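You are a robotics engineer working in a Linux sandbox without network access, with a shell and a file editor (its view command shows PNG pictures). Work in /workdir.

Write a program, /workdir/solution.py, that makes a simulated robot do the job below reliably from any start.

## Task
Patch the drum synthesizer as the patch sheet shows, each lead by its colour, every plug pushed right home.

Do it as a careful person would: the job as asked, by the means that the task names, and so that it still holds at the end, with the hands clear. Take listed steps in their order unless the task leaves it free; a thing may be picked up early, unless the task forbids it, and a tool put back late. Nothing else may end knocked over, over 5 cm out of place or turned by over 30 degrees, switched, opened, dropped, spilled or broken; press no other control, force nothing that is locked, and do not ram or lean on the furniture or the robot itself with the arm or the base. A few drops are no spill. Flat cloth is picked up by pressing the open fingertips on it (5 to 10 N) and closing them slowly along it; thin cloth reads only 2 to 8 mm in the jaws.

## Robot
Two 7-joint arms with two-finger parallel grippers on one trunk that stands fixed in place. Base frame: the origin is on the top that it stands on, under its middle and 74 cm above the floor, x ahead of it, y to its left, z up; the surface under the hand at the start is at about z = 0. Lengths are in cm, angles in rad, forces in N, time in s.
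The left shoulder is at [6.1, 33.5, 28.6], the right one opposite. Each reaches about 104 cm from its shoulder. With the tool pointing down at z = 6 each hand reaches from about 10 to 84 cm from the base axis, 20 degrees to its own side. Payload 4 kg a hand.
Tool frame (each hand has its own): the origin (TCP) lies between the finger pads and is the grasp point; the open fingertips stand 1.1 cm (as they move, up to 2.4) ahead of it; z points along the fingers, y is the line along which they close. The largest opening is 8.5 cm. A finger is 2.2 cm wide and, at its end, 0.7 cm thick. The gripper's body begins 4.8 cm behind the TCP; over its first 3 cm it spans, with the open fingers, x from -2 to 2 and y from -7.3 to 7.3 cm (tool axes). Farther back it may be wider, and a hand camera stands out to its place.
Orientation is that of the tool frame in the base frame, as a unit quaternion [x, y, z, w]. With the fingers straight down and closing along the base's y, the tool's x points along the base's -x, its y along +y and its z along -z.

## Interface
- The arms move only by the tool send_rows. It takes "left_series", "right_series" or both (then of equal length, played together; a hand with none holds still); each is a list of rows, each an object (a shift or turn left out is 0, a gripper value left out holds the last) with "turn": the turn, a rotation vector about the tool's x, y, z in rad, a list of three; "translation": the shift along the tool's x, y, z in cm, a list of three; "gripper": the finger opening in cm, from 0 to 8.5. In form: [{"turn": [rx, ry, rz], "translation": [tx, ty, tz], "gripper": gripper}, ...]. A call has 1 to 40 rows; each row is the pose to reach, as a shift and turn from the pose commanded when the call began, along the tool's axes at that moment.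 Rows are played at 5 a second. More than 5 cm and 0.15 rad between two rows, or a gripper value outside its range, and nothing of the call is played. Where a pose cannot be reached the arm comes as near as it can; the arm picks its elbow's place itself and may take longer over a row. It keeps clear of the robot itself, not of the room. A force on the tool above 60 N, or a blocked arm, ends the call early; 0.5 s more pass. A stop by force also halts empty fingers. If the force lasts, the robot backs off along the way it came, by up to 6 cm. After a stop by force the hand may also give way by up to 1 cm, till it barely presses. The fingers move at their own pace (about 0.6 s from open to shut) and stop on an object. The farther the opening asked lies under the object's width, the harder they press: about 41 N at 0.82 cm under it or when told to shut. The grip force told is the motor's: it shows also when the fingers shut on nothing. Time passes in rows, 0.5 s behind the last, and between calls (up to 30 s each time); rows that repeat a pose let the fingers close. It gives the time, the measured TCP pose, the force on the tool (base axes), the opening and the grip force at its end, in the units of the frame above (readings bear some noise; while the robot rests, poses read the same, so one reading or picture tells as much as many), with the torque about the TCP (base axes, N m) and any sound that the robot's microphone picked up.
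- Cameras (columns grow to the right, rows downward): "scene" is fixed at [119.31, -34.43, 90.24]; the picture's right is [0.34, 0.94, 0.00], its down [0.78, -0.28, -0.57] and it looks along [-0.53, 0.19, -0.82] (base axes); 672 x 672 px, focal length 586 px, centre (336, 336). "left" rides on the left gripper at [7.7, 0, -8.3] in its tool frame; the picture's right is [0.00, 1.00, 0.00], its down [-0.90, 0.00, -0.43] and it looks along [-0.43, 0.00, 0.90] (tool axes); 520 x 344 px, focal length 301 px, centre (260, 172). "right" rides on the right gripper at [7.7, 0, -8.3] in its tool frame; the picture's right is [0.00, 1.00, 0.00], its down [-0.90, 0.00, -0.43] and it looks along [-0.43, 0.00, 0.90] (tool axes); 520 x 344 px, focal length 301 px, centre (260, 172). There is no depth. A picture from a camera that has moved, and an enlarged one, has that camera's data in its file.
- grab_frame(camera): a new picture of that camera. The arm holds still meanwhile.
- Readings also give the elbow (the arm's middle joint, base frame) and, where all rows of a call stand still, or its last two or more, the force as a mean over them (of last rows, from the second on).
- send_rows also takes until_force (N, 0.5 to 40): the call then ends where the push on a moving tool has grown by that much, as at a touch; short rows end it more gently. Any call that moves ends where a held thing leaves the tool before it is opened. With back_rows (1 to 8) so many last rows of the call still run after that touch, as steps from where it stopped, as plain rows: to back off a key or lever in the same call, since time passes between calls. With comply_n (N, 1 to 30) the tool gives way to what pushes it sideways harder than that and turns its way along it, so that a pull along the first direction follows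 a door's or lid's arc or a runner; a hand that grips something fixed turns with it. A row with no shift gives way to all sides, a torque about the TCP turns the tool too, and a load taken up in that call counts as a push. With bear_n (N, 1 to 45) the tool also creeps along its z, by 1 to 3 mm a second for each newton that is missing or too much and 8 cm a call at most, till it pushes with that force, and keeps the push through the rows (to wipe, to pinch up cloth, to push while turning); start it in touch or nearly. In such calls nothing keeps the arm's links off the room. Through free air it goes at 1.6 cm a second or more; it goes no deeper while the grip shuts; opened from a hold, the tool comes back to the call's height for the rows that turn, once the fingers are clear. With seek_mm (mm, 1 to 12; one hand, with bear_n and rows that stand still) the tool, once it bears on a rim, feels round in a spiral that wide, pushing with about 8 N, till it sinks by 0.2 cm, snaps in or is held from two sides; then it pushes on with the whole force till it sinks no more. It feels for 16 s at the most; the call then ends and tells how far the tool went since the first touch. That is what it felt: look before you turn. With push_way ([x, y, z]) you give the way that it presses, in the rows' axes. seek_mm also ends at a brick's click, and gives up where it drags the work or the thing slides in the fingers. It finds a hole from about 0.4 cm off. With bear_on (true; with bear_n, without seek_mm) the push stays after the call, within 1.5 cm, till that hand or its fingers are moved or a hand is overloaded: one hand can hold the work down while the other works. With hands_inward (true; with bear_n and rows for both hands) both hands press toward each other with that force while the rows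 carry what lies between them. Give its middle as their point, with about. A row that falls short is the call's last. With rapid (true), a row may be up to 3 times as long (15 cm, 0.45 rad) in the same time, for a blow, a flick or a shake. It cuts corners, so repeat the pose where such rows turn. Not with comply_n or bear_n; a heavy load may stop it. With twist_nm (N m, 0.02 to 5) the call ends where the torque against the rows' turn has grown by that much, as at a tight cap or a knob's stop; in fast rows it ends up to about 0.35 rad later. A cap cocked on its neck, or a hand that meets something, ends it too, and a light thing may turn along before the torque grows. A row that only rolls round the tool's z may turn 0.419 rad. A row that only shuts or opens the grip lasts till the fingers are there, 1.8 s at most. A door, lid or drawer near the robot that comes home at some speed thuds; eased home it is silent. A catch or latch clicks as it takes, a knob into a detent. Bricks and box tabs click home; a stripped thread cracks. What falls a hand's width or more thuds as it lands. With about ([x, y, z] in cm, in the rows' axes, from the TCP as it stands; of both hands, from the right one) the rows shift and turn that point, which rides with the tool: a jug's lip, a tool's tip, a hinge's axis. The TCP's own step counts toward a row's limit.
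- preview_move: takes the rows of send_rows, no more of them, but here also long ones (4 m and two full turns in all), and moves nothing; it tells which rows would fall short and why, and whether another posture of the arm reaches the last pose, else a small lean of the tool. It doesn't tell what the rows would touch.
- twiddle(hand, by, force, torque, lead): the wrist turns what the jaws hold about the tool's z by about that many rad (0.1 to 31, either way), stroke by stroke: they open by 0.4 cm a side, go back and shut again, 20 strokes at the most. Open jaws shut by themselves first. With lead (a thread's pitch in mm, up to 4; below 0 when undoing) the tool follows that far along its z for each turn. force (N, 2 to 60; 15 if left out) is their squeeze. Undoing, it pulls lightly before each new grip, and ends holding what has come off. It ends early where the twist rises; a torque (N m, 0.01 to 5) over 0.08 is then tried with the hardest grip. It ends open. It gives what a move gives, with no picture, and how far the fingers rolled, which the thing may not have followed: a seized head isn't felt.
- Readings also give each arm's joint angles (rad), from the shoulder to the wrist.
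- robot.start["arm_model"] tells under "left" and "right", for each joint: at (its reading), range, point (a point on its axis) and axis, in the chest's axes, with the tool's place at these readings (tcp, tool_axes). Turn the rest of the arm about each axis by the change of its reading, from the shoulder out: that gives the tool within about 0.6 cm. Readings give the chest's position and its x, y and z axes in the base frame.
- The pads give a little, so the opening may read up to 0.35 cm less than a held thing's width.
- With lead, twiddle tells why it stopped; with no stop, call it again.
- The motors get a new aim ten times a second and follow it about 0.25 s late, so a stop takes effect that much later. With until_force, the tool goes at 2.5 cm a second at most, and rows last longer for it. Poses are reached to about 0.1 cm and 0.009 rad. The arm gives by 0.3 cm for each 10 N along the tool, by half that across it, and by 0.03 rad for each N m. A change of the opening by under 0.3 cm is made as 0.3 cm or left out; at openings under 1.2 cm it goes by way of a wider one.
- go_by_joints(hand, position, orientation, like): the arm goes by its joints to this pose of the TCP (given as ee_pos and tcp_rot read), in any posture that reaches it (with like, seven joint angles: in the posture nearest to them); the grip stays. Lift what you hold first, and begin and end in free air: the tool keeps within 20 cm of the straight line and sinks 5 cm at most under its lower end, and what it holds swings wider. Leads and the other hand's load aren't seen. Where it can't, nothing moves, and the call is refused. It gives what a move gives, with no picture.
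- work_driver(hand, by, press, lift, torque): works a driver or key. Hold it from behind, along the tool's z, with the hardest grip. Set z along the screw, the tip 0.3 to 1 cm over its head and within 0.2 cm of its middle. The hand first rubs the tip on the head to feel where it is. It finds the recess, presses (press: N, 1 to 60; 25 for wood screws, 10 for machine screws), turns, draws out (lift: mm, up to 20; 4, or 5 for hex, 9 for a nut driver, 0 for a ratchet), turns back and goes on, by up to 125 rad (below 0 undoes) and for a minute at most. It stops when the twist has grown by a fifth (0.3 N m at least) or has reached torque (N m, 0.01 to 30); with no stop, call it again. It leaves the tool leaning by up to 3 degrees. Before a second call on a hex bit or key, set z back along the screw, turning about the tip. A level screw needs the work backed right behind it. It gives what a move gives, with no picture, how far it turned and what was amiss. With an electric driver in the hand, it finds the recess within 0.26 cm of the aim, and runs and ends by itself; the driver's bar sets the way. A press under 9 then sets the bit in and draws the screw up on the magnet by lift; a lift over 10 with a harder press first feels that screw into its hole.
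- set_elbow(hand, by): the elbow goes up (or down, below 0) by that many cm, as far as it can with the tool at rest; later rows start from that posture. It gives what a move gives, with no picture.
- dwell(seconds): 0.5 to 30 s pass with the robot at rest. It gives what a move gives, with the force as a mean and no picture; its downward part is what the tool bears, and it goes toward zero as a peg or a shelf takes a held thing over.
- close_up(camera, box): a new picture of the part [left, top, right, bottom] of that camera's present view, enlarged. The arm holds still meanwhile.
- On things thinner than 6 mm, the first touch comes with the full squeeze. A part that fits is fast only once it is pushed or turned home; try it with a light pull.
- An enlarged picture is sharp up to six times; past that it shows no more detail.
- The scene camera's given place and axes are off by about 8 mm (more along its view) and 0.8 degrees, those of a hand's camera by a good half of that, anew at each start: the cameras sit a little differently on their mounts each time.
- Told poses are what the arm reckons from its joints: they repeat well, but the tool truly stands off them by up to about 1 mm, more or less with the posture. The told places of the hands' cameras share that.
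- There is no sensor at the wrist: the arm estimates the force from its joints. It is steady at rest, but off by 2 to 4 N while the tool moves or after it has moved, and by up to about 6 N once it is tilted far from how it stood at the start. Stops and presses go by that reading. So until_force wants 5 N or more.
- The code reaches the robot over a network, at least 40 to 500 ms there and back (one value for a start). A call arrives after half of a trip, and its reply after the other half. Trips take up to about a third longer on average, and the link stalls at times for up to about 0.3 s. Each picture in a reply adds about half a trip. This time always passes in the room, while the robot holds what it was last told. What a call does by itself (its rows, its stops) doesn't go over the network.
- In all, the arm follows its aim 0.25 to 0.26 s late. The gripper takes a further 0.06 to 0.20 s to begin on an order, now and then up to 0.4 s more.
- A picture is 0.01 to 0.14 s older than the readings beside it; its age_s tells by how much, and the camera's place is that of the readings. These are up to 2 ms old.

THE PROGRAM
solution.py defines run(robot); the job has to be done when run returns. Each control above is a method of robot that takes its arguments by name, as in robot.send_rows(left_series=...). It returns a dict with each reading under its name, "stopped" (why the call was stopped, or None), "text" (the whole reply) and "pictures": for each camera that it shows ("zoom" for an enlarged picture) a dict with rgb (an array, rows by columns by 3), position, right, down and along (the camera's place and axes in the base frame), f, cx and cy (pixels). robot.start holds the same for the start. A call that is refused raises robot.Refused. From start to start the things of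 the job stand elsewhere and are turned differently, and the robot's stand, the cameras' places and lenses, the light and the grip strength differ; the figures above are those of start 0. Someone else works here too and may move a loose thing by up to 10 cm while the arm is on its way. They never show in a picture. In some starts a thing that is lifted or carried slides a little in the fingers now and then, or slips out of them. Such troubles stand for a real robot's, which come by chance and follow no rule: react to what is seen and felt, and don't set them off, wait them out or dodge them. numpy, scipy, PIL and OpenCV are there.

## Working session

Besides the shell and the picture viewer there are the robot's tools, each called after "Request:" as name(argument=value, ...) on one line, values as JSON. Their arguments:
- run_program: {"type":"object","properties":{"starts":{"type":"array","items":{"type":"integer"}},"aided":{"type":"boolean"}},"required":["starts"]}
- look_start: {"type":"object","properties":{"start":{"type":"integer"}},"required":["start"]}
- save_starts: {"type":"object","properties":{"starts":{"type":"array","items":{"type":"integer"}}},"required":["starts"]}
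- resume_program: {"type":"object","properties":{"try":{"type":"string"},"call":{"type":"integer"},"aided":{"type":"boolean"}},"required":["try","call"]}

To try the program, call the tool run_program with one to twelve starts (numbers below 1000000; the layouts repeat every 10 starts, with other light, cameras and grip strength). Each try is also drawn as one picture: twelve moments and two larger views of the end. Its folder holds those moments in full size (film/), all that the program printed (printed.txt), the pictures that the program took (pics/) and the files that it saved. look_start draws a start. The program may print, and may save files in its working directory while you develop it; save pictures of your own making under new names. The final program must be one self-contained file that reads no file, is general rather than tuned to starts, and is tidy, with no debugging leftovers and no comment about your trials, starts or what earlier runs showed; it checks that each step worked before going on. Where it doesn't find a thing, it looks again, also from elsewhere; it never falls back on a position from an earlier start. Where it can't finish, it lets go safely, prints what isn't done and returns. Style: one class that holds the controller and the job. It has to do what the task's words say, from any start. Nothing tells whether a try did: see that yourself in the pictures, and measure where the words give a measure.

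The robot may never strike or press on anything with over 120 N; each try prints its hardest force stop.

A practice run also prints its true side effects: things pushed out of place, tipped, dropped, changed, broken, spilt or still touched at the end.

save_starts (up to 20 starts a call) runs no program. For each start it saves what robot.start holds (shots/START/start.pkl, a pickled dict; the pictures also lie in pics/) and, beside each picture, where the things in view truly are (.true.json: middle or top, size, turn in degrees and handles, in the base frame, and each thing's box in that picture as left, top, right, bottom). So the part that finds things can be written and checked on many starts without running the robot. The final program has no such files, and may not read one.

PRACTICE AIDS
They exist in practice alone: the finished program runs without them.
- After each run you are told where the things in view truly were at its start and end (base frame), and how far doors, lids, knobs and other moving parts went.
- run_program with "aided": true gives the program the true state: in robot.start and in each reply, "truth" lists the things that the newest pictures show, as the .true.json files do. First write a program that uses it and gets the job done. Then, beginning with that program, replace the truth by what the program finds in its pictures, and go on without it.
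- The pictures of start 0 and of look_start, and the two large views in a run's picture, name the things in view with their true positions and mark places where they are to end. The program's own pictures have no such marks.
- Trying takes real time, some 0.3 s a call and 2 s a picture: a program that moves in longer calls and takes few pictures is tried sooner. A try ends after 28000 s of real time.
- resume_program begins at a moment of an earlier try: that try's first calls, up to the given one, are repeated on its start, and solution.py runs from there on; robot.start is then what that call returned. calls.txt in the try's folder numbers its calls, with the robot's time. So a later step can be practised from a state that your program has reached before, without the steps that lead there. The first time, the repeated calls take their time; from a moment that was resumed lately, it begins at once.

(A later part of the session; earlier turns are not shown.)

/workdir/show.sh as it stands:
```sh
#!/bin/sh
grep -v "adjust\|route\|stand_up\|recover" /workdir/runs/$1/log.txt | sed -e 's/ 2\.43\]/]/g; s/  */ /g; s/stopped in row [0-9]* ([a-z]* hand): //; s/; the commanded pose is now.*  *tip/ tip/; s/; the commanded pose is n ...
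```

```bash
cd /workdir && ./brief.sh 023_start47 023_start48 | sed 's/ B20:[-0-9.]* SNAP28/ S28/g; s/SNAP20/S20/g' | cut -c1-900; for r in 42 43; do ./brief.sh 023_start$r | tail -1 | grep -o "RESEAT.*"; done
```

```text
## 023_start47 REST REST 
35#24 red0 (-26,6)@270 g0.2 b60/1.7 b60/1.6 b20/1.7 J0@330 b21/1.8 t6:-1.3 B20:-2.08 B28:-2.94 SNAP36 
106#63 red1 (-21,-3)@254 NIP2.9 k63 !!the fingers did not close on the cable 
142#81 red1 (-22,-6)@260 g2.1 b61/2.0 b62/2.1 b17/2.1 J13@330 b18/2.1 B20:-1.34 B28:-1.35 SNAP36 
221#126 green2 (31,-12)@270 g0.3 b62/1.8 b63/1.9 b28/1.9 J15@345 b29/2.0 t6:-1.2 S28 
290#164 green3 (38,-12)@323 g0.2 b64/1.6 b67/1.6 b31/1.8 J5@0 b31/2.0 S20 
358#205 yellow4 (26,-12)@271 g0.4 b63/1.7 b63/1.9 b27/1.9 J12@135 b35/2.1 t6:-0.3 B15:-0.91 B20:-0.96 B28:-0.97 SNAP36 
450#251 yellow5 (19,-12)@280 g4.5 k30 b86/1.4 b86/1.4 b48/1.4 J2@120 b51/1.6 t6:-0.3 B15:-2.09 S20 
538#298 orange6 (-32,6)@300 g0.4 b59/2.0 b61/2.2 b18/2.2 J4@135 b20/2.5 B20:-1.24 B28:-2.94 SNAP36 
622#341 orange7 (-27,3)@199/-27 g0.1 b61/1.5 b61/1.3 b25/1.4 J14@345 b25/1.4 S20 
694#383 white8 (-32,-6)@278 g0.2 b62/1.7 b64/2.0 b23/1.9 J11@90 b23/2.0 S20 
779#425 white9 (-30,-7)@195/-16 g0.1 b52/1.4 b52/1.4 b17/1.6 J3@345 b13/1.7 t6:-0.1 B15:-1.92 B20:-2.05 B28:-2.53 SNAP36 
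861#469 blue10 (41,-12)@270 g0.3 b63/1.7 b63/1.9 b28/2.0 J10@120 b30/2.1 t6:-1.2 B20:-2.14 B28:-2.96 B36:-3.16 PUSH_NECK B30:-2.67 B45:-3.10 b28/1.7 SWEEP S28 
983#533 blue11 (30,-10)@355/-11 g0.2 b63/1.6 b64/1.6 b25/1.7 J1@90 b27/1.9 S28 REST !!All leads are patched. REST TRACK moved [ 0.04 -0.02 0. ] 0.0 STOCK 12 INSPECT 12 {5: 'z?', 11: 'z0.2', 15: 'z?'} J2@90 LIFTED 2 z0.0 0.02:3 0.06:2 0.11:-1 0.19:-3 0.32:-5 J12@90 LIFTED 12 z0.4 0.00:1 0.01:-3 0.01:-8 0.21:-10 0.43:-10 J14@90 LIFTED 14 z0.5 0.00:7 0.00:3 0.01:-0 0.02:-5 0.03:-11 0.28:-13 0.50:-12 REST TRACK moved [0.02 0. 0. ] 0.0 STOCK 12 INSPECT 12 {5: 'z?', 11: 'z0.2', 12: 'z0.4', 14: 'z0.5', 15: 'z?'} RESEAT J2@90 PUSH_NECK B30:-2.24 B45:-2.27 STOP:the held thing left the tool; the comman:0.5 POP !!the hand met something LAY_DOWN t7:-6.3 RESEAT J12@90 PUSH_NECK B30:-3.11 B45:-3.16 STOP:heard None pop tip 2.45 [ 1.9 -2.2 9.1] :2.5 POP b24/1.6 SWEEP t6:-0.8 B20:-0.96 B28:-0.97 SNAP36 REST END 11 cpu 36
## 023_start48 REST REST 
32#23 red0 (-26,5)@270 g0.2 b61/1.7 b61/1.9 b22/1.9 J0@330 b25/2.0 t6:-1.2 B20:-1.35 B28:-1.35 B36:-1.38 PUSH_NECK SNAP30 
105#67 red1 (-21,-2)@253 g2.9 b86/4.0E0.6 b84/5.2 !!the plug has to be taken anew LAY_DOWN 
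150#91 red1 (-30,9)@202 g0.3 b66/1.8 b67/2.1 b32/2.2 J13@345 b33/2.2 t6:-0.2 B15:-1.14 B20:-1.17 B28:-1.17 B36:-1.18 PUSH_NECK SNAP30 
226#139 green2 (32,-12)@270 g0.2 t7 b63/1.9 b66/2.2 b30/2.2 J15@0 b33/2.3 t6:-0.2 B15:-1.99 S28 
294#178 green3 (37,-11)@319 g0.2 b58/1.5 b58/1.7 b24/1.8 J5@0 b25/1.9 t6:-0.2 B15:-1.76 B20:-1.94 B28:-2.66 SNAP36 
366#223 blue4 (42,-12)@270 g0.3 t7 b65/1.8 b65/2.2 b29/2.2 J10@90 b31/2.1 t6:-0.4 B15:-2.01 S20 
452#268 blue5 (31,-10)@3/-11 g0.1 b62/1.5 b64/1.7 b26/1.7 J1@330 b27/1.9 t6:-1.2 B20:-1.51 B28:-2.93 SNAP36 
534#315 yellow6 (26,-12)@270 g0.4 b64/1.9 b64/2.1 b29/2.0 J12@120 b27/2.0 t6:-0.8 S28 
614#358 yellow7 (20,-12)@282 g3.1 k30 b88/1.4 b87/1.3 b43/1.3E0.7 J2@30 b53/1.3 t6:-0.1 B15:-1.82 S28 t8 t12 
704#406 white8 (-34,-5)@282 g0.2 b62/1.7 b62/2.0 b26/1.9 J11@90 b26/1.8 S20 
780#448 white9 (-28,-6)@199/-25 g0.5 b50/1.3 b50/1.4 b18/1.5 J3@330 b20/1.7 t6:-1.2 B20:-1.79 B28:-1.83 B36:-2.93 PUSH_NECK B30:-2.73 B45:-2.98 b21/1.8 SWEEP t6:-1.2 B20:-2.03 B28:-2.71 SNAP36 
903#513 orange10 REST (-29,15)@273 g0.1 b61/1.6 b62/1.9 b27/1.8 J4@90 b31/1.9 t6:-0.2 B15:-0.99 B20:-1.01 B28:-1.88 B36:-2.82 PUSH_NECK B30:-2.78 B45:-2.87 b30/1.7 SWEEP t6:-0.3 B15:-2.00 B20:-2.65 B28:-2.70 B36:-2.74 PUSH_NECK B30:-2.71 B45:-2.86 b30/1.8 SWEEP t6:-1.2 S28 
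1073#610 orange11 REST NONE (-30,-4)@221/-9 g0.2 b61/1.5 b61/1.7 b30/1.8 J14@345 b31/1.9 t6:-0.3 B15:-2.11 B20:-2.36 B28:-2.94 SNAP36 REST !!All leads are patched. REST TRACK moved [-0.09 0.02 0. ] -0.5 STOCK 12 INSPECT 12 {5: 'z?', 10: 'z0.1', 15: 'z?'} J2@91 LIFTED 2 z0.4 0.00:2 0.00:-2 0.01:-5 0.01:-9 0.01:-12 0.07:-14 0.23:-16 0.38:-17 J12@91 t12 !!the hand met something J14@91 LIFTED 14 z0.5 0.00:-1 0.00:-4 0.00:-8 0.08:-10 0.28:-10 0.45:-11 REST TRACK moved [-0.06 -0. 0. ] -0.3 STOCK 12 INSPECT 12 {2: 'z0.4', 5: 'z?', 10: 'z0.1', 14: 'z0.5', 15: 'z?'} RESEAT J2@91 PUSH_NECK B30:-2.97 B45:-3.04 STOP:heard None pop tip 2.56 [-5.7 4.3 9.3] w:2.6 POP b26/2.1 SWEEP t6:-1.1 B20:-1.88 B28:-2.06 SNAP36 RESEAT J12@91 PUSH_NECK B30:-2.87 B45:-2.90 t12:-0.9 STOP:heard None pop tip 2.45 [ 1.9 -2.1 9.2] :2.5 POP b26/3.7 !!the plug has to be taken anew LAY_DOWN REST END 11 cpu 37
RESEAT J13@106 PUSH_NECK B30:-2.54 B45:-2.55 STOP:heard None pop tip 2.31 [ 5.4 -1.6 9. ] :2.3 POP !!the arm fell short t8:4.9 LAY_DOWN RESEAT J11@91 PUSH_NECK B30:-2.54 B45:-2.70 STOP:heard None pop tip 2.42 [-1.9 -2.2 9.1] :2.4 POP b18/1.8 SWEEP t6:0.4 t6:0.1 B15:-3.17 B20:-3.07 B28:-3.08 B36:-3.09 PUSH_NECK !!the plug slipped out of the fingers REST END 10 cpu 41
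RESEAT J14@331 PUSH_NECK B30:-2.86 B45:-3.37 STOP:heard None pop tip 2.44 [10.3 -3.7 9.1] :2.4 POP b28/2.0 SWEEP SNAP20 RESEAT J3@1 PUSH_NECK B30:-2.85 B45:-3.27 STOP:heard None pop tip 2.48 [-0.9 3.2 9.2] w:2.5 POP b21/2.2 SWEEP t6:-1.3 B20:-2.10 SNAP28 REST END 10 cpu 45
```

```bash
cd /workdir && ./show.sh 023_start43 150 | awk '$1>=870 && $1<=1070' | grep -v "grasp\|rest"; grep -h "stop" runs/023_start43/log.txt | grep -v touch | cut -c1-200
```

```text
881 held b23 s2.05 B[-0.26] y0.00 sc0.50 w1.33 
881 insert 15 yaw 331 cost 0.4
889 held b24 s2.07 B[-0.37] y-0.00 sc0.46 w1.33 
894 stop touch 6 tip 0.05 [14.6 -3.9 7.2] w1.33
898 bear15 SANK tip -2.89 z? [14.8 -4. 4.2] w1.33
901 bear20 None tip -2.92 z? [14.8 -4. 4.2] w1.33
903 bear28 None tip -2.93 z? [14.8 -4.1 4.2] w1.33
906 bear36 None tip -3.92 z? [14.8 -4.2 3.2] w1.33
908 bear2 None tip -3.91 z? [14.8 -4.1 3.2] w1.33
908 push_neck
916 bear30 None tip -5.87 z? [14.8 -4.4 2.9] w1.29
918 bear45 None tip -6.15 z? [15.3 -5. 2.7] w1.33
920 bear2 None tip -5.79 z? [14.7 -4. 3.] w1.18
928 bear30 None tip -6.25 z? [14.7 -4.5 2.6] w1.41
930 bear45 None tip -6.32 z? [14.6 -4.6 2.5] w1.44
932 bear2 None tip -6.13 z? [14.5 -3.9 2.7] w1.37
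938 held b27 s4.14 B[0.03] y-0.00 sc0.32 w0.89 
941 lay_down
962 letgo [27. -9. -3.] 202
970 ===== green 9 free [36.9 -12.6 -4.9]@331,0 s1.00 [21.9 -11.9 -4.9]@192,0 s0.99
978 examine [21.8 -11.7 -4.8]@191,-11 s1.10 off 0.3 cable 15 
991 held b55 s1.55 B[-0.09] y-0.00 sc0.53 w1.33 
994 held b57 s1.62 B[-0.2] y-0.00 sc0.49 w1.33 
1018 held b15 s1.58 B[-0.49] y0.00 sc0.49 w1.33 
1018 insert 15 yaw 1 cost 0.7
1028 held b17 s1.68 B[-0.64] y-0.00 sc0.48 w1.33 
1033 stop touch 6 tip 0.07 [14.7 -3.3 6.9] w1.33
1045 bear15 SANK tip -5.67 z? [15.5 -3.5 1.1] w1.33
1048 bear20 None tip -5.70 z? [15.6 -3.6 1.1] w1.33
1050 bear28 None tip -6.05 z? [15.3 -3.6 0.7] w1.37
1052 bear36 None tip -6.64 z? [15.3 -3.6 0.1] w1.37
1054 bear2 None tip -6.61 z? [15.4 -3.5 0.2] w1.33
1054 push_neck
1063 bear30 None tip -6.60 z? [14.8 -3.7 2.2] w1.44
1066 bear45 None tip -6.66 z? [14.9 -3.7 2.2] w1.48
1068 bear2 None tip -6.45 z? [14.9 -3.4 2.4] w1.44
 171   291    bear15 stopped in row 3 (right hand): it sank and bears again, or is held from two sides; the commanded pose is now t  tip -1.35 z1.8 [ 6.8 -3.8  5.4] w1.33
 260   459    bear15 stopped in row 3 (right hand): it sank and bears again, or is held from two sides; the commanded pose is now t  tip -2.05 z1.0 [10.7 -3.8  5. ] w1.33
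 305   550    bear15 stopped in row 3 (right hand): it sank and bears again, or is held from two sides; the commanded pose is now t  tip -2.03 z1.2 [-2.6  4.   5. ] w1.33
 478   898    bear15 stopped in row 3 (right hand): it sank and bears again, or is held from two sides; the commanded pose is now t  tip -2.89 z? [14.8 -4.   4.2] w1.33
 545  1045    bear15 stopped in row 3 (right hand): it sank and bears again, or is held from two sides; the commanded pose is now t  tip -5.67 z? [15.5 -3.5  1.1] w1.33
 601  1153    bear15 stopped in row 3 (right hand): it sank and bears again, or is held from two sides; the commanded pose is now t  tip -2.95 z? [15.  -4.   3.9] w1.33
 609  1170    bear30 row 10 (right hand): the force on the tool passed its limit at 80 N (the readings are from after the stop); th  tip -6.36 z? [14.4 -4.2  2.4] w0.33
 610  1172    bear45  row 5 (right hand): the force on the tool passed its limit at 60 N (the readings are from after the stop); th  tip -6.33 z? [14.4 -4.4  2.4] w0.33
 664  1282    bear15 stopped in row 3 (right hand): it sank and bears again, or is held from two sides; the commanded pose is now t  tip -1.79 z1.2 [-6.1  4.1  4.9] w1.33
 705  1378    bear15 stopped in row 3 (right hand): it sank and bears again, or is held from two sides; the commanded pose is now t  tip -2.89 z? [14.8 -2.2  3.9] w1.33
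```

```bash
cd /workdir && wc -l src/*.py dbg.py && cat dbg_opts.py && cat src/1_head.py src/2_init.py
```

```text
  197 src/1_head.py
   19 src/2_init.py
  295 src/3_move.py
  402 src/4_see.py
  574 src/5_job.py
  123 dbg.py
 1610 total
_LIMIT,_TMAX,_FINAL,_RESUME=99,1400,True,None
"""Patch the drum synthesizer as its patch sheet shows.

Each plug is picked up by its barrel, stood up in the fingers against the synthesizer's front
edge, measured there with the hand camera and pushed into its jack until it snaps home.
Lengths are in cm and angles in rad. A pose is a pair (position, axes as columns).
"""
from types import SimpleNamespace

import cv2
import numpy as np
from scipy.optimize import least_squares
from scipy.spatial.transform import Rotation

HANDS = ('left', 'right')
UP = np.array([0., 0., 1.])
DEG = np.pi / 180

# A plug, from its shoulder (where the pin leaves the barrel), and its cable.
PIN, BARREL, RELIEF, CABLE = 3.0, 3.4, 1.25, 45.
RADIUS, LYING, THIN = 0.7, 0.67, 0.22
# Points on one side of its outline: behind the shoulder, to the side, round the end; outward to the side, ahead.
BODY_OUTLINE = np.array([*((s, RADIUS, 0, 1, 0) for s in (0.3, 0.7, 1.2, 1.8, 2.4, 3.0)),
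                         (3.85, 0.45, 0, 1, 0), (4.15, 0.4, 0, 1, 0), (4.45, 0.36, 0, 1, 0),
                         (0.02, 0.4, 0.5, 0.1, 1), (0.02, 0.46, 0.44, 0.1, 1), (0.02, 0.52, 0.37, 0.2, 1),
                         (3.38, 0.57, -0.34, 0.3, -0.95), (3.36, 0.62, -0.26, 0.4, -0.9), (4.65, 0.28, -0.19, 0.3, -0.95)])
PIN_OUTLINE = np.array([(-0.8, 0.32, 0, 1, 0), (-1.7, 0.32, 0, 1, 0), (-2.4, 0.32, 0, 1, 0),
                        (-2.95, 0.04, 0.18, 0, 1), (-2.95, 0.12, 0.14, 0.2, 1)])
BLOOM = 0.15  # blur makes a held plug look that much nearer
HUES = {'red': 2., 'orange': 25., 'yellow': 50., 'green': 132., 'blue': 220.}
COLOURS = (*HUES, 'white')

# The synthesizer, from the middle of its jacks: x along the rows, y to the back, z up.
JACKS = np.array([[3.83 * (k - 3.5), y, 0.] for y in (3.25, -3.25) for k in range(8)])
GAPS = np.arange(-0.4, 2.6, 0.05)
FRONT, BACK, END, HEIGHT, MAT = -7.87, 11.2, 17.2, 5.6, 1.1
MAT_SIZE = np.array([68., 36.])
SYNTH_PARTS = (((-END, FRONT, -9), (END, BACK, 0)), ((-6, 7.3, 0), (14.5, 9.9, 2)),
               ((-END, FRONT - 0.4, -9), (1.4 - END, BACK, 0.4)), ((END - 1.4, FRONT - 0.4, -9), (END, BACK, 0.4)))
CORNERS = np.array([(x, y, 0.4) for x in (-END, END) for y in (FRONT - 0.4, BACK)])

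# The sheet, from the middle of its foot: x to the right, y up the paper.
SHEET_SIZE, SHEET_LEAN = np.array([42., 29.7]), 32 * DEG
MARKS = np.array([[4.84 * (k - 3.5), y] for y in (21.85, 14.15) for k in range(8)])

# The gripper, in the tool frame. Sections of the fingers: z, half width in x, thickness in y.
PAD, TIP = 1.1, 2.43
SECTIONS = ((TIP, PAD, 0.68), (1.75, PAD, 1.35), (0.7, PAD, 1.35), (-0.4, PAD, 1.35), (-1.5, 1.4, 1.45),
            (-2.1, 1.4, 2.85), (-3.6, 1.75, 3.9), (-5.1, 1.75, 4.9), (-6.6, 1.75, 5.95), (-8.4, 2., 5.95))
BALLS = np.array([[0, 0, -6.8, 2], [0, 0, -12.5, 4.3], [0, 0, -17, 4.8], [0, 0, -22, 4.8], [-3.7, 0, -10.3, 2.6],
                  [8.2, 0, -10, 2.2], [5.5, 2.2, -15.4, 3.2], [5.5, -2.2, -15.4, 3.2]])
HOOKS = np.array([[0, 0, TIP], [0, 6.6, -6.6], [0, -6.6, -6.6], [10, 0, -8.4]])
GRIP_AT, NECK, AJAR, EASY = 1.5, 3.75, 2.4, 2.6
HOVER, SWEEPS = PIN + 2.5, (1.5, 2., 2.5)
DODGES = np.array([[0, 0.9, 0], [0, -0.7, 0], [0.8, 0, 0], [-0.8, 0, 0], [0, 0.4, 1.4], [0, 0.4, -1.4], [0, 0, 0]])
SIGHT = np.array([-0.3, 0, 0.954])
REST = -0.12, 0, 1.35, 0, 1.95


def unit(v):
    v = np.asarray(v, float)
    return v / np.maximum(np.linalg.norm(v, axis=-1, keepdims=True), 1e-9)


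def length(v):
    return np.sqrt(np.einsum('...i,...i', v, v))


def dot(a, b):
    return (a * b).sum(-1, keepdims=True)


def apply(R, v):
    return (R @ np.asarray(v, float)[..., None])[..., 0]


def turn(axis, angle):
    """Rotation matrices about unit axes."""
    K = np.cross(np.eye(3), np.asarray(axis, float)[..., None, :])
    angle = np.asarray(angle, float)[..., None, None]
    return np.eye(3) + np.sin(angle) * K + (1 - np.cos(angle)) * (K @ K)


def heading(yaw, pitch=0.):
    yaw, pitch = np.broadcast_arrays(yaw, pitch)
    return np.stack([np.cos(yaw) * np.cos(pitch), np.sin(yaw) * np.cos(pitch), np.sin(pitch)], -1)


def axes(z, x):
    """The frame with this z whose x is as near to the given one as can be."""
    z, x = np.broadcast_arrays(unit(z), x)
    x = unit(x - z * dot(x, z))
    return np.stack([x, np.cross(z, x), z], -1)


def tool(yaw, tilt):
    """Tool axes with x towards yaw and the fingers tilted that way from straight down."""
    return axes(heading(yaw, tilt - np.pi / 2), heading(yaw, tilt))


def bearing(v):
    return np.arctan2(v[..., 1], v[..., 0])


def grid(*values):
    return [g.ravel() for g in np.meshgrid(*values, indexing='ij')]


def ramp(x, low, high):
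    return np.clip((x - low) / (high - low), 0, 1)


def box_distance(points, low, high):
    out = np.maximum(np.asarray(low) - points, points - np.asarray(high))
    return length(np.maximum(out, 0)) + np.minimum(out.max(-1), 0)


def rod_distance(points, rods):
    """The distance to the nearest of some rods, each given by its two ends and its radius."""
    nearest = np.full(points.shape[:-1], np.inf)
    for a, b, radius in rods:
        along = np.clip((points - a) @ (b - a) / np.sum((b - a) ** 2), 0, 1)
        nearest = np.minimum(nearest, length(points - a - along[..., None] * (b - a)) - radius)
    return nearest


def project(view, points):
    d = (points - view.at) @ view.axes
    return view.centre + view.f * d[..., :2] / np.maximum(d[..., 2:], 0.1)


def rays(view, pixels):
    d = (np.asarray(pixels, float) - view.centre) / view.f
    return unit(d @ view.axes[:, :2].T + view.axes[:, 2])


def at_height(view, pixels, z):
    ray = rays(view, pixels)
    return view.at + ray * (z - view.at[2]) / np.minimum(ray[..., 2:], -0.05)


def in_view(view, points, margin=0.):
    pixels = project(view, points)
    return np.all((pixels > margin) & (pixels < np.array(view.rgb.shape[1::-1]) - margin), -1)


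def sample(image, pixels):
    flat = (pixels.reshape(len(pixels), -1, 2) - 0.5).astype(np.float32)
    values = cv2.remap(image, flat, None, cv2.INTER_LINEAR, borderMode=cv2.BORDER_REPLICATE)
    return values.reshape(pixels.shape[:-1] + image.shape[2:])


def flatten(view, image, middle, right, down, size, scale):
    """The image as it lies on a rectangle in space, at scale pixels a cm."""
    shape = np.round(np.asarray(size) * scale).astype(int)
    corner = middle - right * (shape[0] - 1) / 2 / scale - down * (shape[1] - 1) / 2 / scale
    lens = np.array([[view.f, 0, view.centre[0] - 0.5], [0, view.f, view.centre[1] - 0.5], [0, 0, 1]])
    warp = lens @ view.axes.T @ np.column_stack([right / scale, down / scale, corner - view.at])
    return cv2.warpPerspective(image, warp, tuple(shape), flags=cv2.INTER_LINEAR | cv2.WARP_INVERSE_MAP,
                               borderMode=cv2.BORDER_REPLICATE)


def blur(image, sigma):
    return cv2.GaussianBlur(image, (0, 0), max(sigma, 0.3))


def peak(image):
    """The highest value and its place (column, row), to a fraction of a pixel."""
    row, col = np.unravel_index(image[1:-1, 1:-1].argmax(), np.subtract(image.shape, 2))
    near = image[row:row + 3, col:col + 3]
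    shift = [np.clip((c - a) / max(4 * b - 2 * a - 2 * c, 1e-9), -0.5, 0.5) for a, b, c in (near[1], near[:, 1])]
    return near[1, 1], np.array([col, row]) + 1 + shift


def maximise(score, start, spread, rng, rounds=12, tries=300):
    """Cross-entropy search; score takes one candidate a row."""
    best, mean, cov = np.array(start, float), np.array(start, float), np.diag(np.square(spread))
    for _ in range(rounds):
        candidates = np.vstack([best, rng.multivariate_normal(mean, cov, tries)])
        values = score(candidates)
        elite = candidates[np.argsort(-values)[:tries // 10]]
        best, mean, cov = elite[0], elite.mean(0), 0.25 * cov + np.cov(elite.T)
    return best, values.max()


def make_plug(colour, shoulder, axis, score=0.):
    return SimpleNamespace(colour=colour, shoulder=shoulder, axis=axis, score=score)


def behind(plug, distance):
    """The point of a plug's axis that far behind its shoulder."""
    return plug.shoulder - distance * plug.axis


class Setback(Exception):
    """A step did not work out."""


class Patcher:
    """The controller of both arms, and the job."""

    def __init__(self, robot):
        self.robot, self.readings = robot, robot.start
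        self.rng = np.random.default_rng(0)
        self.arms = {hand: self.read_arm(hand) for hand in HANDS}
        self.aim = {hand: self.pose(hand) for hand in HANDS}
        self.hand, self.held, self.anchor = HANDS[0], None, None
        self.mount_error = {camera: np.zeros(6) for camera in ('scene', *HANDS)}
        self.first_view = {camera: self.make_view(camera, raw) for camera, raw in robot.start['pictures'].items()}
        self.mount = {}
        for hand in HANDS:
            (p, R), (at, turned) = self.pose(hand), self.first_view[hand].told
            self.mount[hand] = R.T @ (at - p), R.T @ turned
        self.synth = self.mat = self.sheet = self.portrait = None
        self.patch, self.seated, self.snapped, self.tugged = {}, set(), False, False
        self.loose = {colour: [] for colour in COLOURS}
        self.setbacks = dict.fromkeys(COLOURS, 0)
```

```bash
cd /workdir && cat src/3_move.py
```

```text
    # ------------------------------------------------------------------ controller

    def pose(self, hand=None):
        hand = hand or self.hand
        return (np.array(self.readings[hand + '_ee_pos'], float),
                Rotation.from_quat(self.readings[hand + '_tcp_rot']).as_matrix())

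    def angles(self, hand=None):
        return np.array(self.readings[(hand or self.hand) + '_joint angles'], float)

    def opening(self):
        return self.readings[self.hand + '_gripper_width']

    def command(self, control, aim, **arguments):
        """Make a call that moves the working hand; tell whether it was stopped."""
        self.readings = control(**arguments)
        stopped = bool(self.readings['stopped'])
        self.aim[self.hand] = self.pose() if stopped or 'bear_n' in arguments else aim
        heard = str(self.readings.get('heard'))
        self.snapped |= 'snap' in heard
        self.tugged |= 'pop' in heard
        if self.held and self.opening() < 0.1:
            self.held = None
            raise Setback('the plug slipped out of the fingers')
        return stopped

    def rows(self, poses, opening=None, **options):
        p, R = self.aim[self.hand]
        grip = {} if opening is None else {'gripper': float(opening)}
        series = [{'translation': ((at - p) @ R).tolist(),
                   'turn': Rotation.from_matrix(R.T @ turned).as_rotvec().tolist(), **grip} for at, turned in poses]
        return self.command(self.robot.send_rows, poses[-1], **{self.hand + '_series': series}, **options)

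    def grip(self, opening):
        self.rows([self.aim[self.hand]], opening)

    def slide(self, p, R=None, step=2.5, **options):
        """Go straight to a pose; tell whether something stopped the hand."""
        start, turned = self.aim[self.hand]
        spin = np.zeros(3) if R is None else Rotation.from_matrix(turned.T @ R).as_rotvec()
        count = int(max(length(p - start) / step, length(spin) / 0.1)) + 1
        poses = [(start + t * (p - start), turned @ turn(unit(spin), t * length(spin)))
                 for t in np.arange(1, count + 1) / count]
        return any(self.rows(poses[k:k + 40], **options) for k in range(0, count, 40))

    def move(self, p, R=None, **options):
        """Go straight to a pose through free air."""
        if self.slide(p, R, **options):
            raise Setback('the hand met something')
        if length(self.pose()[0] - p) > 1:
            self.leap(self.angles(), self.pose())
            raise Setback('the arm fell short')

    def rise(self, by, **options):
        self.move(self.aim[self.hand][0] + by * UP, **options)

    def leap(self, q, pose=None, halvings=2):
        """Go by the joints; tell whether something stopped the arm."""
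        p, R = pose or self.forward(q)[:2]
        try:
            return self.command(self.robot.go_by_joints, (p, R), hand=self.hand, position=p.tolist(),
                                orientation=Rotation.from_matrix(R).as_quat().tolist(), like=q.tolist())
        except self.robot.Refused:
            if not halvings:
                raise Setback('the arm has no way there') from None
            return self.leap((self.angles() + q) / 2, None, halvings - 1) or self.leap(q, pose, halvings - 1)

    def jump(self, q, pose=None):
        """Go by the joints in pieces: short ones among the cables, turning back if one of them pulls."""
        p, R, _ = self.forward(np.linspace(self.angles(), q, 12))
        among = bool(self.seated) and self.headroom(p, R).min() < -4
        sweep = length(np.diff(p[:, None] + HOOKS @ R.swapaxes(1, 2), axis=0)).sum(0).max()
        count = int(max(abs(q - self.angles())[:6].max() / 1.1, among * sweep / 14)) + 1
        nodes = np.linspace(self.angles(), q, count + 1)
        for k in range(1, count + 1):
            stopped = self.leap(nodes[k], pose if k == count else None)
            if stopped or (among and length(np.array(self.readings[self.hand + '_wrist_force'])) > 15):
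                self.leap(nodes[k - 1])
                raise Setback('the arm met something')

    def climb(self, least=0.):
        """Rise out of the cables; if one hangs on the hand, tip the hand till it slides off."""
        start, turned = self.aim[self.hand]
        for spin in DODGES:
            by = max(-self.headroom(*self.aim[self.hand]) if self.seated else 0, least)
            if by < 1.5 or not self.slide(self.aim[self.hand][0] + by * UP, until_force=8):
                return
            R = turned @ turn(unit(spin), length(spin))
            low = np.array([*start[:2], max(self.pose()[0][2] - 5, start[2])])
            self.slide(low, turned, until_force=12)
            self.slide(low + 14 * (R - turned)[:, 2] * [1, 1, 0], R, until_force=12)
        raise Setback('a cable holds the hand')

    # ------------------------------------------------------------------ kinematics

    def read_arm(self, hand):
        """The joints and the tool of an arm with all its angles at zero."""
        model, chest = self.robot.start['arm_model'][hand], np.array(self.robot.start['chest position'])
        R, t, points, ways = np.eye(3), np.zeros(3), [], []
        for axis, point, angle in zip(unit(model['axis']), np.array(model['point']), model['at']):
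            points.append(R @ point + t + chest)
            ways.append(R @ axis)
            back = turn(axis, -angle)
            R, t = R @ back, t + R @ (point - back @ point)
        tcp, turned = R @ model['tcp'] + t + chest, R @ np.transpose(model['tool_axes'])
        return SimpleNamespace(points=points, ways=ways, tcp=tcp, axes=axes(turned[:, 2], turned[:, 0]),
                               range=np.transpose(model['range']), shoulder=np.array([*points[0][:2], points[1][2]]),
                               links=np.diff([points[1][2], points[3][2], points[5][2], tcp[2]]))

    def forward(self, q, hand=None):
        """The tool's position and axes at these joint angles, and the places of the joints."""
        arm = self.arms[hand or self.hand]
        R, t, joints = np.eye(3), np.zeros(q.shape[:-1] + (3,)), []
        for point, way, angle in zip(arm.points, arm.ways, np.moveaxis(q, -1, 0)):
            joints.append(R @ point + t)
            R = R @ turn(way, angle)
            t = joints[-1] - R @ point
        return R @ arm.tcp + t, R @ arm.axes, np.stack(joints, -2)

    def inverse(self, p, R, swing, flip):
        """Joint angles for a pose with the elbow swung from upright, as if the links had no offsets."""
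        def euler(M, sign):
            return np.stack([np.arctan2(sign * M[..., 1, 2], sign * M[..., 0, 2]),
                             sign * np.arccos(np.clip(M[..., 2, 2], -1, 1)),
                             np.arctan2(sign * M[..., 2, 1], -sign * M[..., 2, 0])], -1)

        arm = self.arms[self.hand]
        upper, fore, hand = arm.links
        reach = p - hand * R[..., 2] - arm.shoulder
        far, way = np.clip(length(reach), upper - fore + 0.01, upper + fore - 0.01), unit(reach)
        bend = np.arccos((far ** 2 - upper ** 2 - fore ** 2) / (2 * upper * fore))
        rise = np.arccos((far ** 2 + upper ** 2 - fore ** 2) / (2 * far * upper))[..., None]
        side = unit(np.cross(UP, way))
        out = np.cos(swing)[..., None] * np.cross(way, side) + np.sin(swing)[..., None] * side
        frame = axes(np.cos(rise) * way + np.sin(rise) * out, way)
        one, other = euler(frame, 1), euler(frame, -1)
        shoulder = np.where(abs(one).sum(-1, keepdims=True) < abs(other).sum(-1, keepdims=True), one, other)
        wrist = euler((frame @ turn([0, 1, 0], bend)).swapaxes(-1, -2) @ R @ arm.axes.T, flip)
        bend = np.broadcast_to(bend[..., None], wrist.shape)[..., :1]
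        return np.concatenate([shoulder, bend, wrist], -1) * np.sign(np.sum(arm.ways, 1))

    # ------------------------------------------------------------------ room and ways

    def links(self, hand):
        """An arm as it stands now, as rods."""
        p, _, joints = self.forward(self.angles(hand), hand)
        corners = joints[1] * [1, 1, 0], joints[1], joints[3], joints[5], p
        return [(a, b, 6) for a, b in zip(corners, corners[1:])]

    def room(self, points):
        """How far points are from the synthesizer, the seated plugs, the sheet and the rest of the robot."""
        at = self.from_synth(points)
        rods = [(a, b, radius + 2) for a, b, radius in self.links(self.other_hand())[1:]]
        rods += [(0 * UP, 100 * UP, 6), *((arm.shoulder * [1, 1, 0], arm.shoulder, 6) for arm in self.arms.values())]
        gap = np.min([rod_distance(points, rods), self.sheet_distance(points), box_distance(at, *SYNTH_PARTS[0])], 0)
        near = box_distance(at, *SYNTH_PARTS[0]) < 9
        plugs = [(JACKS[jack], JACKS[jack] + BARREL * UP, RADIUS) for jack in self.seated]
        plugs += [(JACKS[jack], JACKS[jack] + (BARREL + RELIEF) * UP, 0.35) for jack in self.seated]
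        gap[near] = np.min([gap[near], rod_distance(at[near], plugs),
                            *(box_distance(at[near], *part) for part in SYNTH_PARTS[1:])], 0)
        return gap

    def headroom(self, p, R):
        """How far the gripper is over the highest that the cables of the seated plugs may stand."""
        points = self.from_synth(p[..., None, :] + HOOKS @ R.swapaxes(-1, -2))
        top = np.full(points.shape[:-1], 3.)
        for colour, jacks in self.patch.items():
            seated = list(self.seated.intersection(jacks))
            if seated and not (self.held and self.held.colour == colour):
                off = length(points[..., :2] - JACKS[seated, :2].mean(0))
                top = np.maximum(top, 11 + 7 * len(seated) - 0.04 * off ** 2)
        return (points[..., 2] - top).min(-1) - (3 if self.held else 0)

    def other_hand(self):
        return HANDS[self.hand == HANDS[0]]

    @staticmethod
    def hull(p, R, opening):
        """Balls that outline the gripper at these poses: their middles and their radii."""
        points = np.array([(x * wide, side * thick, z) for z, wide, thick in SECTIONS
                           for side in (-1, 1) for x in (-1, 0, 1)])
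        spread = np.sign(points[:, 1]) * np.interp(points[:, 2], (-8.4, -2), (0.1, 0.5))
        points = points + np.asarray(opening)[..., None, None] * spread[:, None] * [0, 1, 0]
        points = np.concatenate([points, np.broadcast_to(BALLS[:, :3], points.shape[:-2] + (len(BALLS), 3))], -2)
        return p[..., None, :] + points @ R.swapaxes(-1, -2), np.r_[np.zeros(len(spread)), BALLS[:, 3]]

    def hand_room(self, p, R, opening, skip=0):
        """The room round the gripper, but for the first points of its hull; no corner may poke in between them."""
        points, radii = self.hull(p, R, opening)
        spikes = self.on_synth(np.vstack([CORNERS, JACKS[list(self.seated)] + (BARREL + RELIEF) * UP]))
        x, y, z = np.moveaxis((spikes - p[:, None]) @ R, -1, 0)
        along, wide, thick = np.array(SECTIONS[::-1]).T
        spread = np.interp(z, (-8.4, -2), (0.1, 0.5)) * np.reshape(opening, (-1, 1))
        poke = np.max([abs(x) - np.interp(z, along, wide), abs(y) - np.interp(z, along, thick) - spread, z - TIP], 0)
        return np.minimum((self.room(points[:, skip:]) - radii[skip:]).min(1), poke.min(1) - 0.2)

    def arm_room(self, joints):
        """The room round the links. They also stay well over the table and in front of the shoulders."""
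        t = np.array([0, 0.25, 0.5, 0.75, 1])[:, None]
        elbow, wrist = joints[..., 3:4, :], joints[..., 5:6, :]
        points = np.concatenate([elbow + t * (wrist - elbow), elbow + 0.35 * (joints[..., 1:2, :] - elbow)], -2)
        back = max(self.from_synth(arm.shoulder)[1] for arm in self.arms.values()) + 15
        return np.min([self.room(points), points[..., 2] - 5, back - self.from_synth(points)[..., 1],
                       points[..., 0] + 18], 0).min(-1) - 5

    def postures(self, p, R):
        """For each chain of poses, the cost of the best posture to follow it in, and its first joint angles."""
        swing, flip = grid(np.arange(-90, 91, 15) * DEG, (1, -1))
        p, R, aim, (low, high) = p[:, None], R[:, None], p[:, None], self.arms[self.hand].range
        for _ in range(3):
            q = self.inverse(aim, R, swing[:, None], flip[:, None])
            reached, _, joints = self.forward(q)
            aim = aim + p - reached
        margin, gap = np.minimum(q - low, high - q).min((2, 3)), self.arm_room(joints).min(2)
        good = (length(reached - p).max(2) < 0.4) & (margin > 0.08) & (gap > 1) & (q[..., 3].min(2) > 0.3)
        good &= abs(np.diff(q, axis=2)).max((2, 3), initial=0) < 1.3
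        way = abs(q[:, :, 0] - self.angles())
        cost = (0.4 * swing ** 2 + 1.5 * ramp(margin, 0.4, 0.08) ** 2 + ramp(gap, 5, 1) + 0.3 * (flip < 0)
                + 0.15 * way.max(-1) + 0.05 * way.sum(-1))
        cost = np.where(good, cost, np.inf)
        return cost.min(1), q[np.arange(len(q)), cost.argmin(1), 0]

    def choose(self, cost, R, *places):
        """The cheapest of many ways to lead the tool, with axes R, through places; None if none can be done."""
        chains, order, best = np.stack(places, 1), np.argsort(cost), None
        order = order[np.isfinite(cost[order])]
        for k in range(0, len(order), 40):
            batch = order[k:k + 40]
            if best and best.cost < cost[batch[0]] + 0.3:
                break
            extra, q = self.postures(chains[batch], R[batch, None])
            i = (cost[batch] + extra).argmin()
            if cost[batch[i]] + extra[i] < (best.cost if best else np.inf):
                best = SimpleNamespace(cost=cost[batch[i]] + extra[i], index=batch[i], q=q[i], R=R[batch[i]],
                                       places=chains[batch[i]])
        return best

    def route(self, goal):
        """Postures that lead to the goal clear of everything; a held lead is not strained or led off the table."""
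        def margins(q):
            p, R, joints = self.forward(q)
            points, radii = self.hull(p, R, self.opening())
            if self.held:
                points[..., 1, :] = p + R @ behind(self.held, -PIN)
            points, radii = points[..., few, :], radii[few]
            hard = np.minimum(self.room(points), points[..., 2] - MAT) - radii
            slack = 65 - p[..., 2]
            if self.held:
                slack = 26 - p[..., 2] if self.anchor is None else CABLE - 10 - length(p - self.anchor)
                slack = np.minimum(slack, 2 * (self.inland(p) - 4))
            return np.stack([np.minimum(hard.min(-1), self.arm_room(joints)), self.headroom(p, R), slack], -1)

        def shortfall(vias):
            nodes = np.clip(vias.reshape(len(vias), -1, 7), low + 0.1, high - 0.1)
            nodes = np.concatenate([np.tile(start, (len(nodes), 1, 1)), nodes, np.tile(goal, (len(nodes), 1, 1))], 1)
            legs = np.diff(nodes, axis=1)
            path = nodes[:, :-1, None] + np.linspace(0, 1, 15)[1:, None] * legs[:, :, None]
            return np.maximum(wanted - margins(path), 0).max((1, 2)), abs(legs).max(2).sum(1), nodes[0, 1:]

        def score(vias):
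            short, way, _ = shortfall(vias)
            return -short @ [2, 0.3, 0.5] - way

        start, (low, high) = self.angles(), self.arms[self.hand].range
        few = np.r_[0, 1, 2, 3, 5, 30, 32, 33, 35, 48, 50, 51, 53, -len(BALLS):0]
        wanted = np.minimum([4, 0, 0], margins(np.array([start, goal])).min(0) - 0.3)
        short, _, nodes = shortfall(np.zeros((1, 0)))
        for count in (1, 2):
            if np.all(short[0] < [1, 2, 3]):
                break
            vias = np.linspace(start, goal, count + 2)[1:-1].ravel()
            spread = np.tile(0.3 + 0.2 * abs(goal - start), count)
            short, _, nodes = shortfall(maximise(score, vias, spread, self.rng, 6 * count, 100)[0][None])
        if short[0, 0] > min(2.5, wanted[0]) or short[0, 2] > 10:
            raise Setback('there is no clear way')
        return nodes

    def travel(self, plan):
        """Go to the first pose of a plan."""
        if not plan:
            raise Setback('it is out of reach')
        if not self.held:
            self.climb()
        nodes = self.route(plan.q) if self.sheet else [plan.q]
        for node in nodes[:-1]:
            self.jump(node)
        self.jump(plan.q, (plan.places[0], plan.R))

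    def rest(self, swing=0.):
        """Fold the working arm up, out of the way and out of the scene camera's view."""
        q = np.array([swing, *REST, np.copysign(np.pi / 2, self.angles()[6])])
        if abs(q - self.angles()).max() > 0.2:
            p, R, _ = self.forward(q)
            self.travel(SimpleNamespace(q=q, R=R, places=[p]))
```

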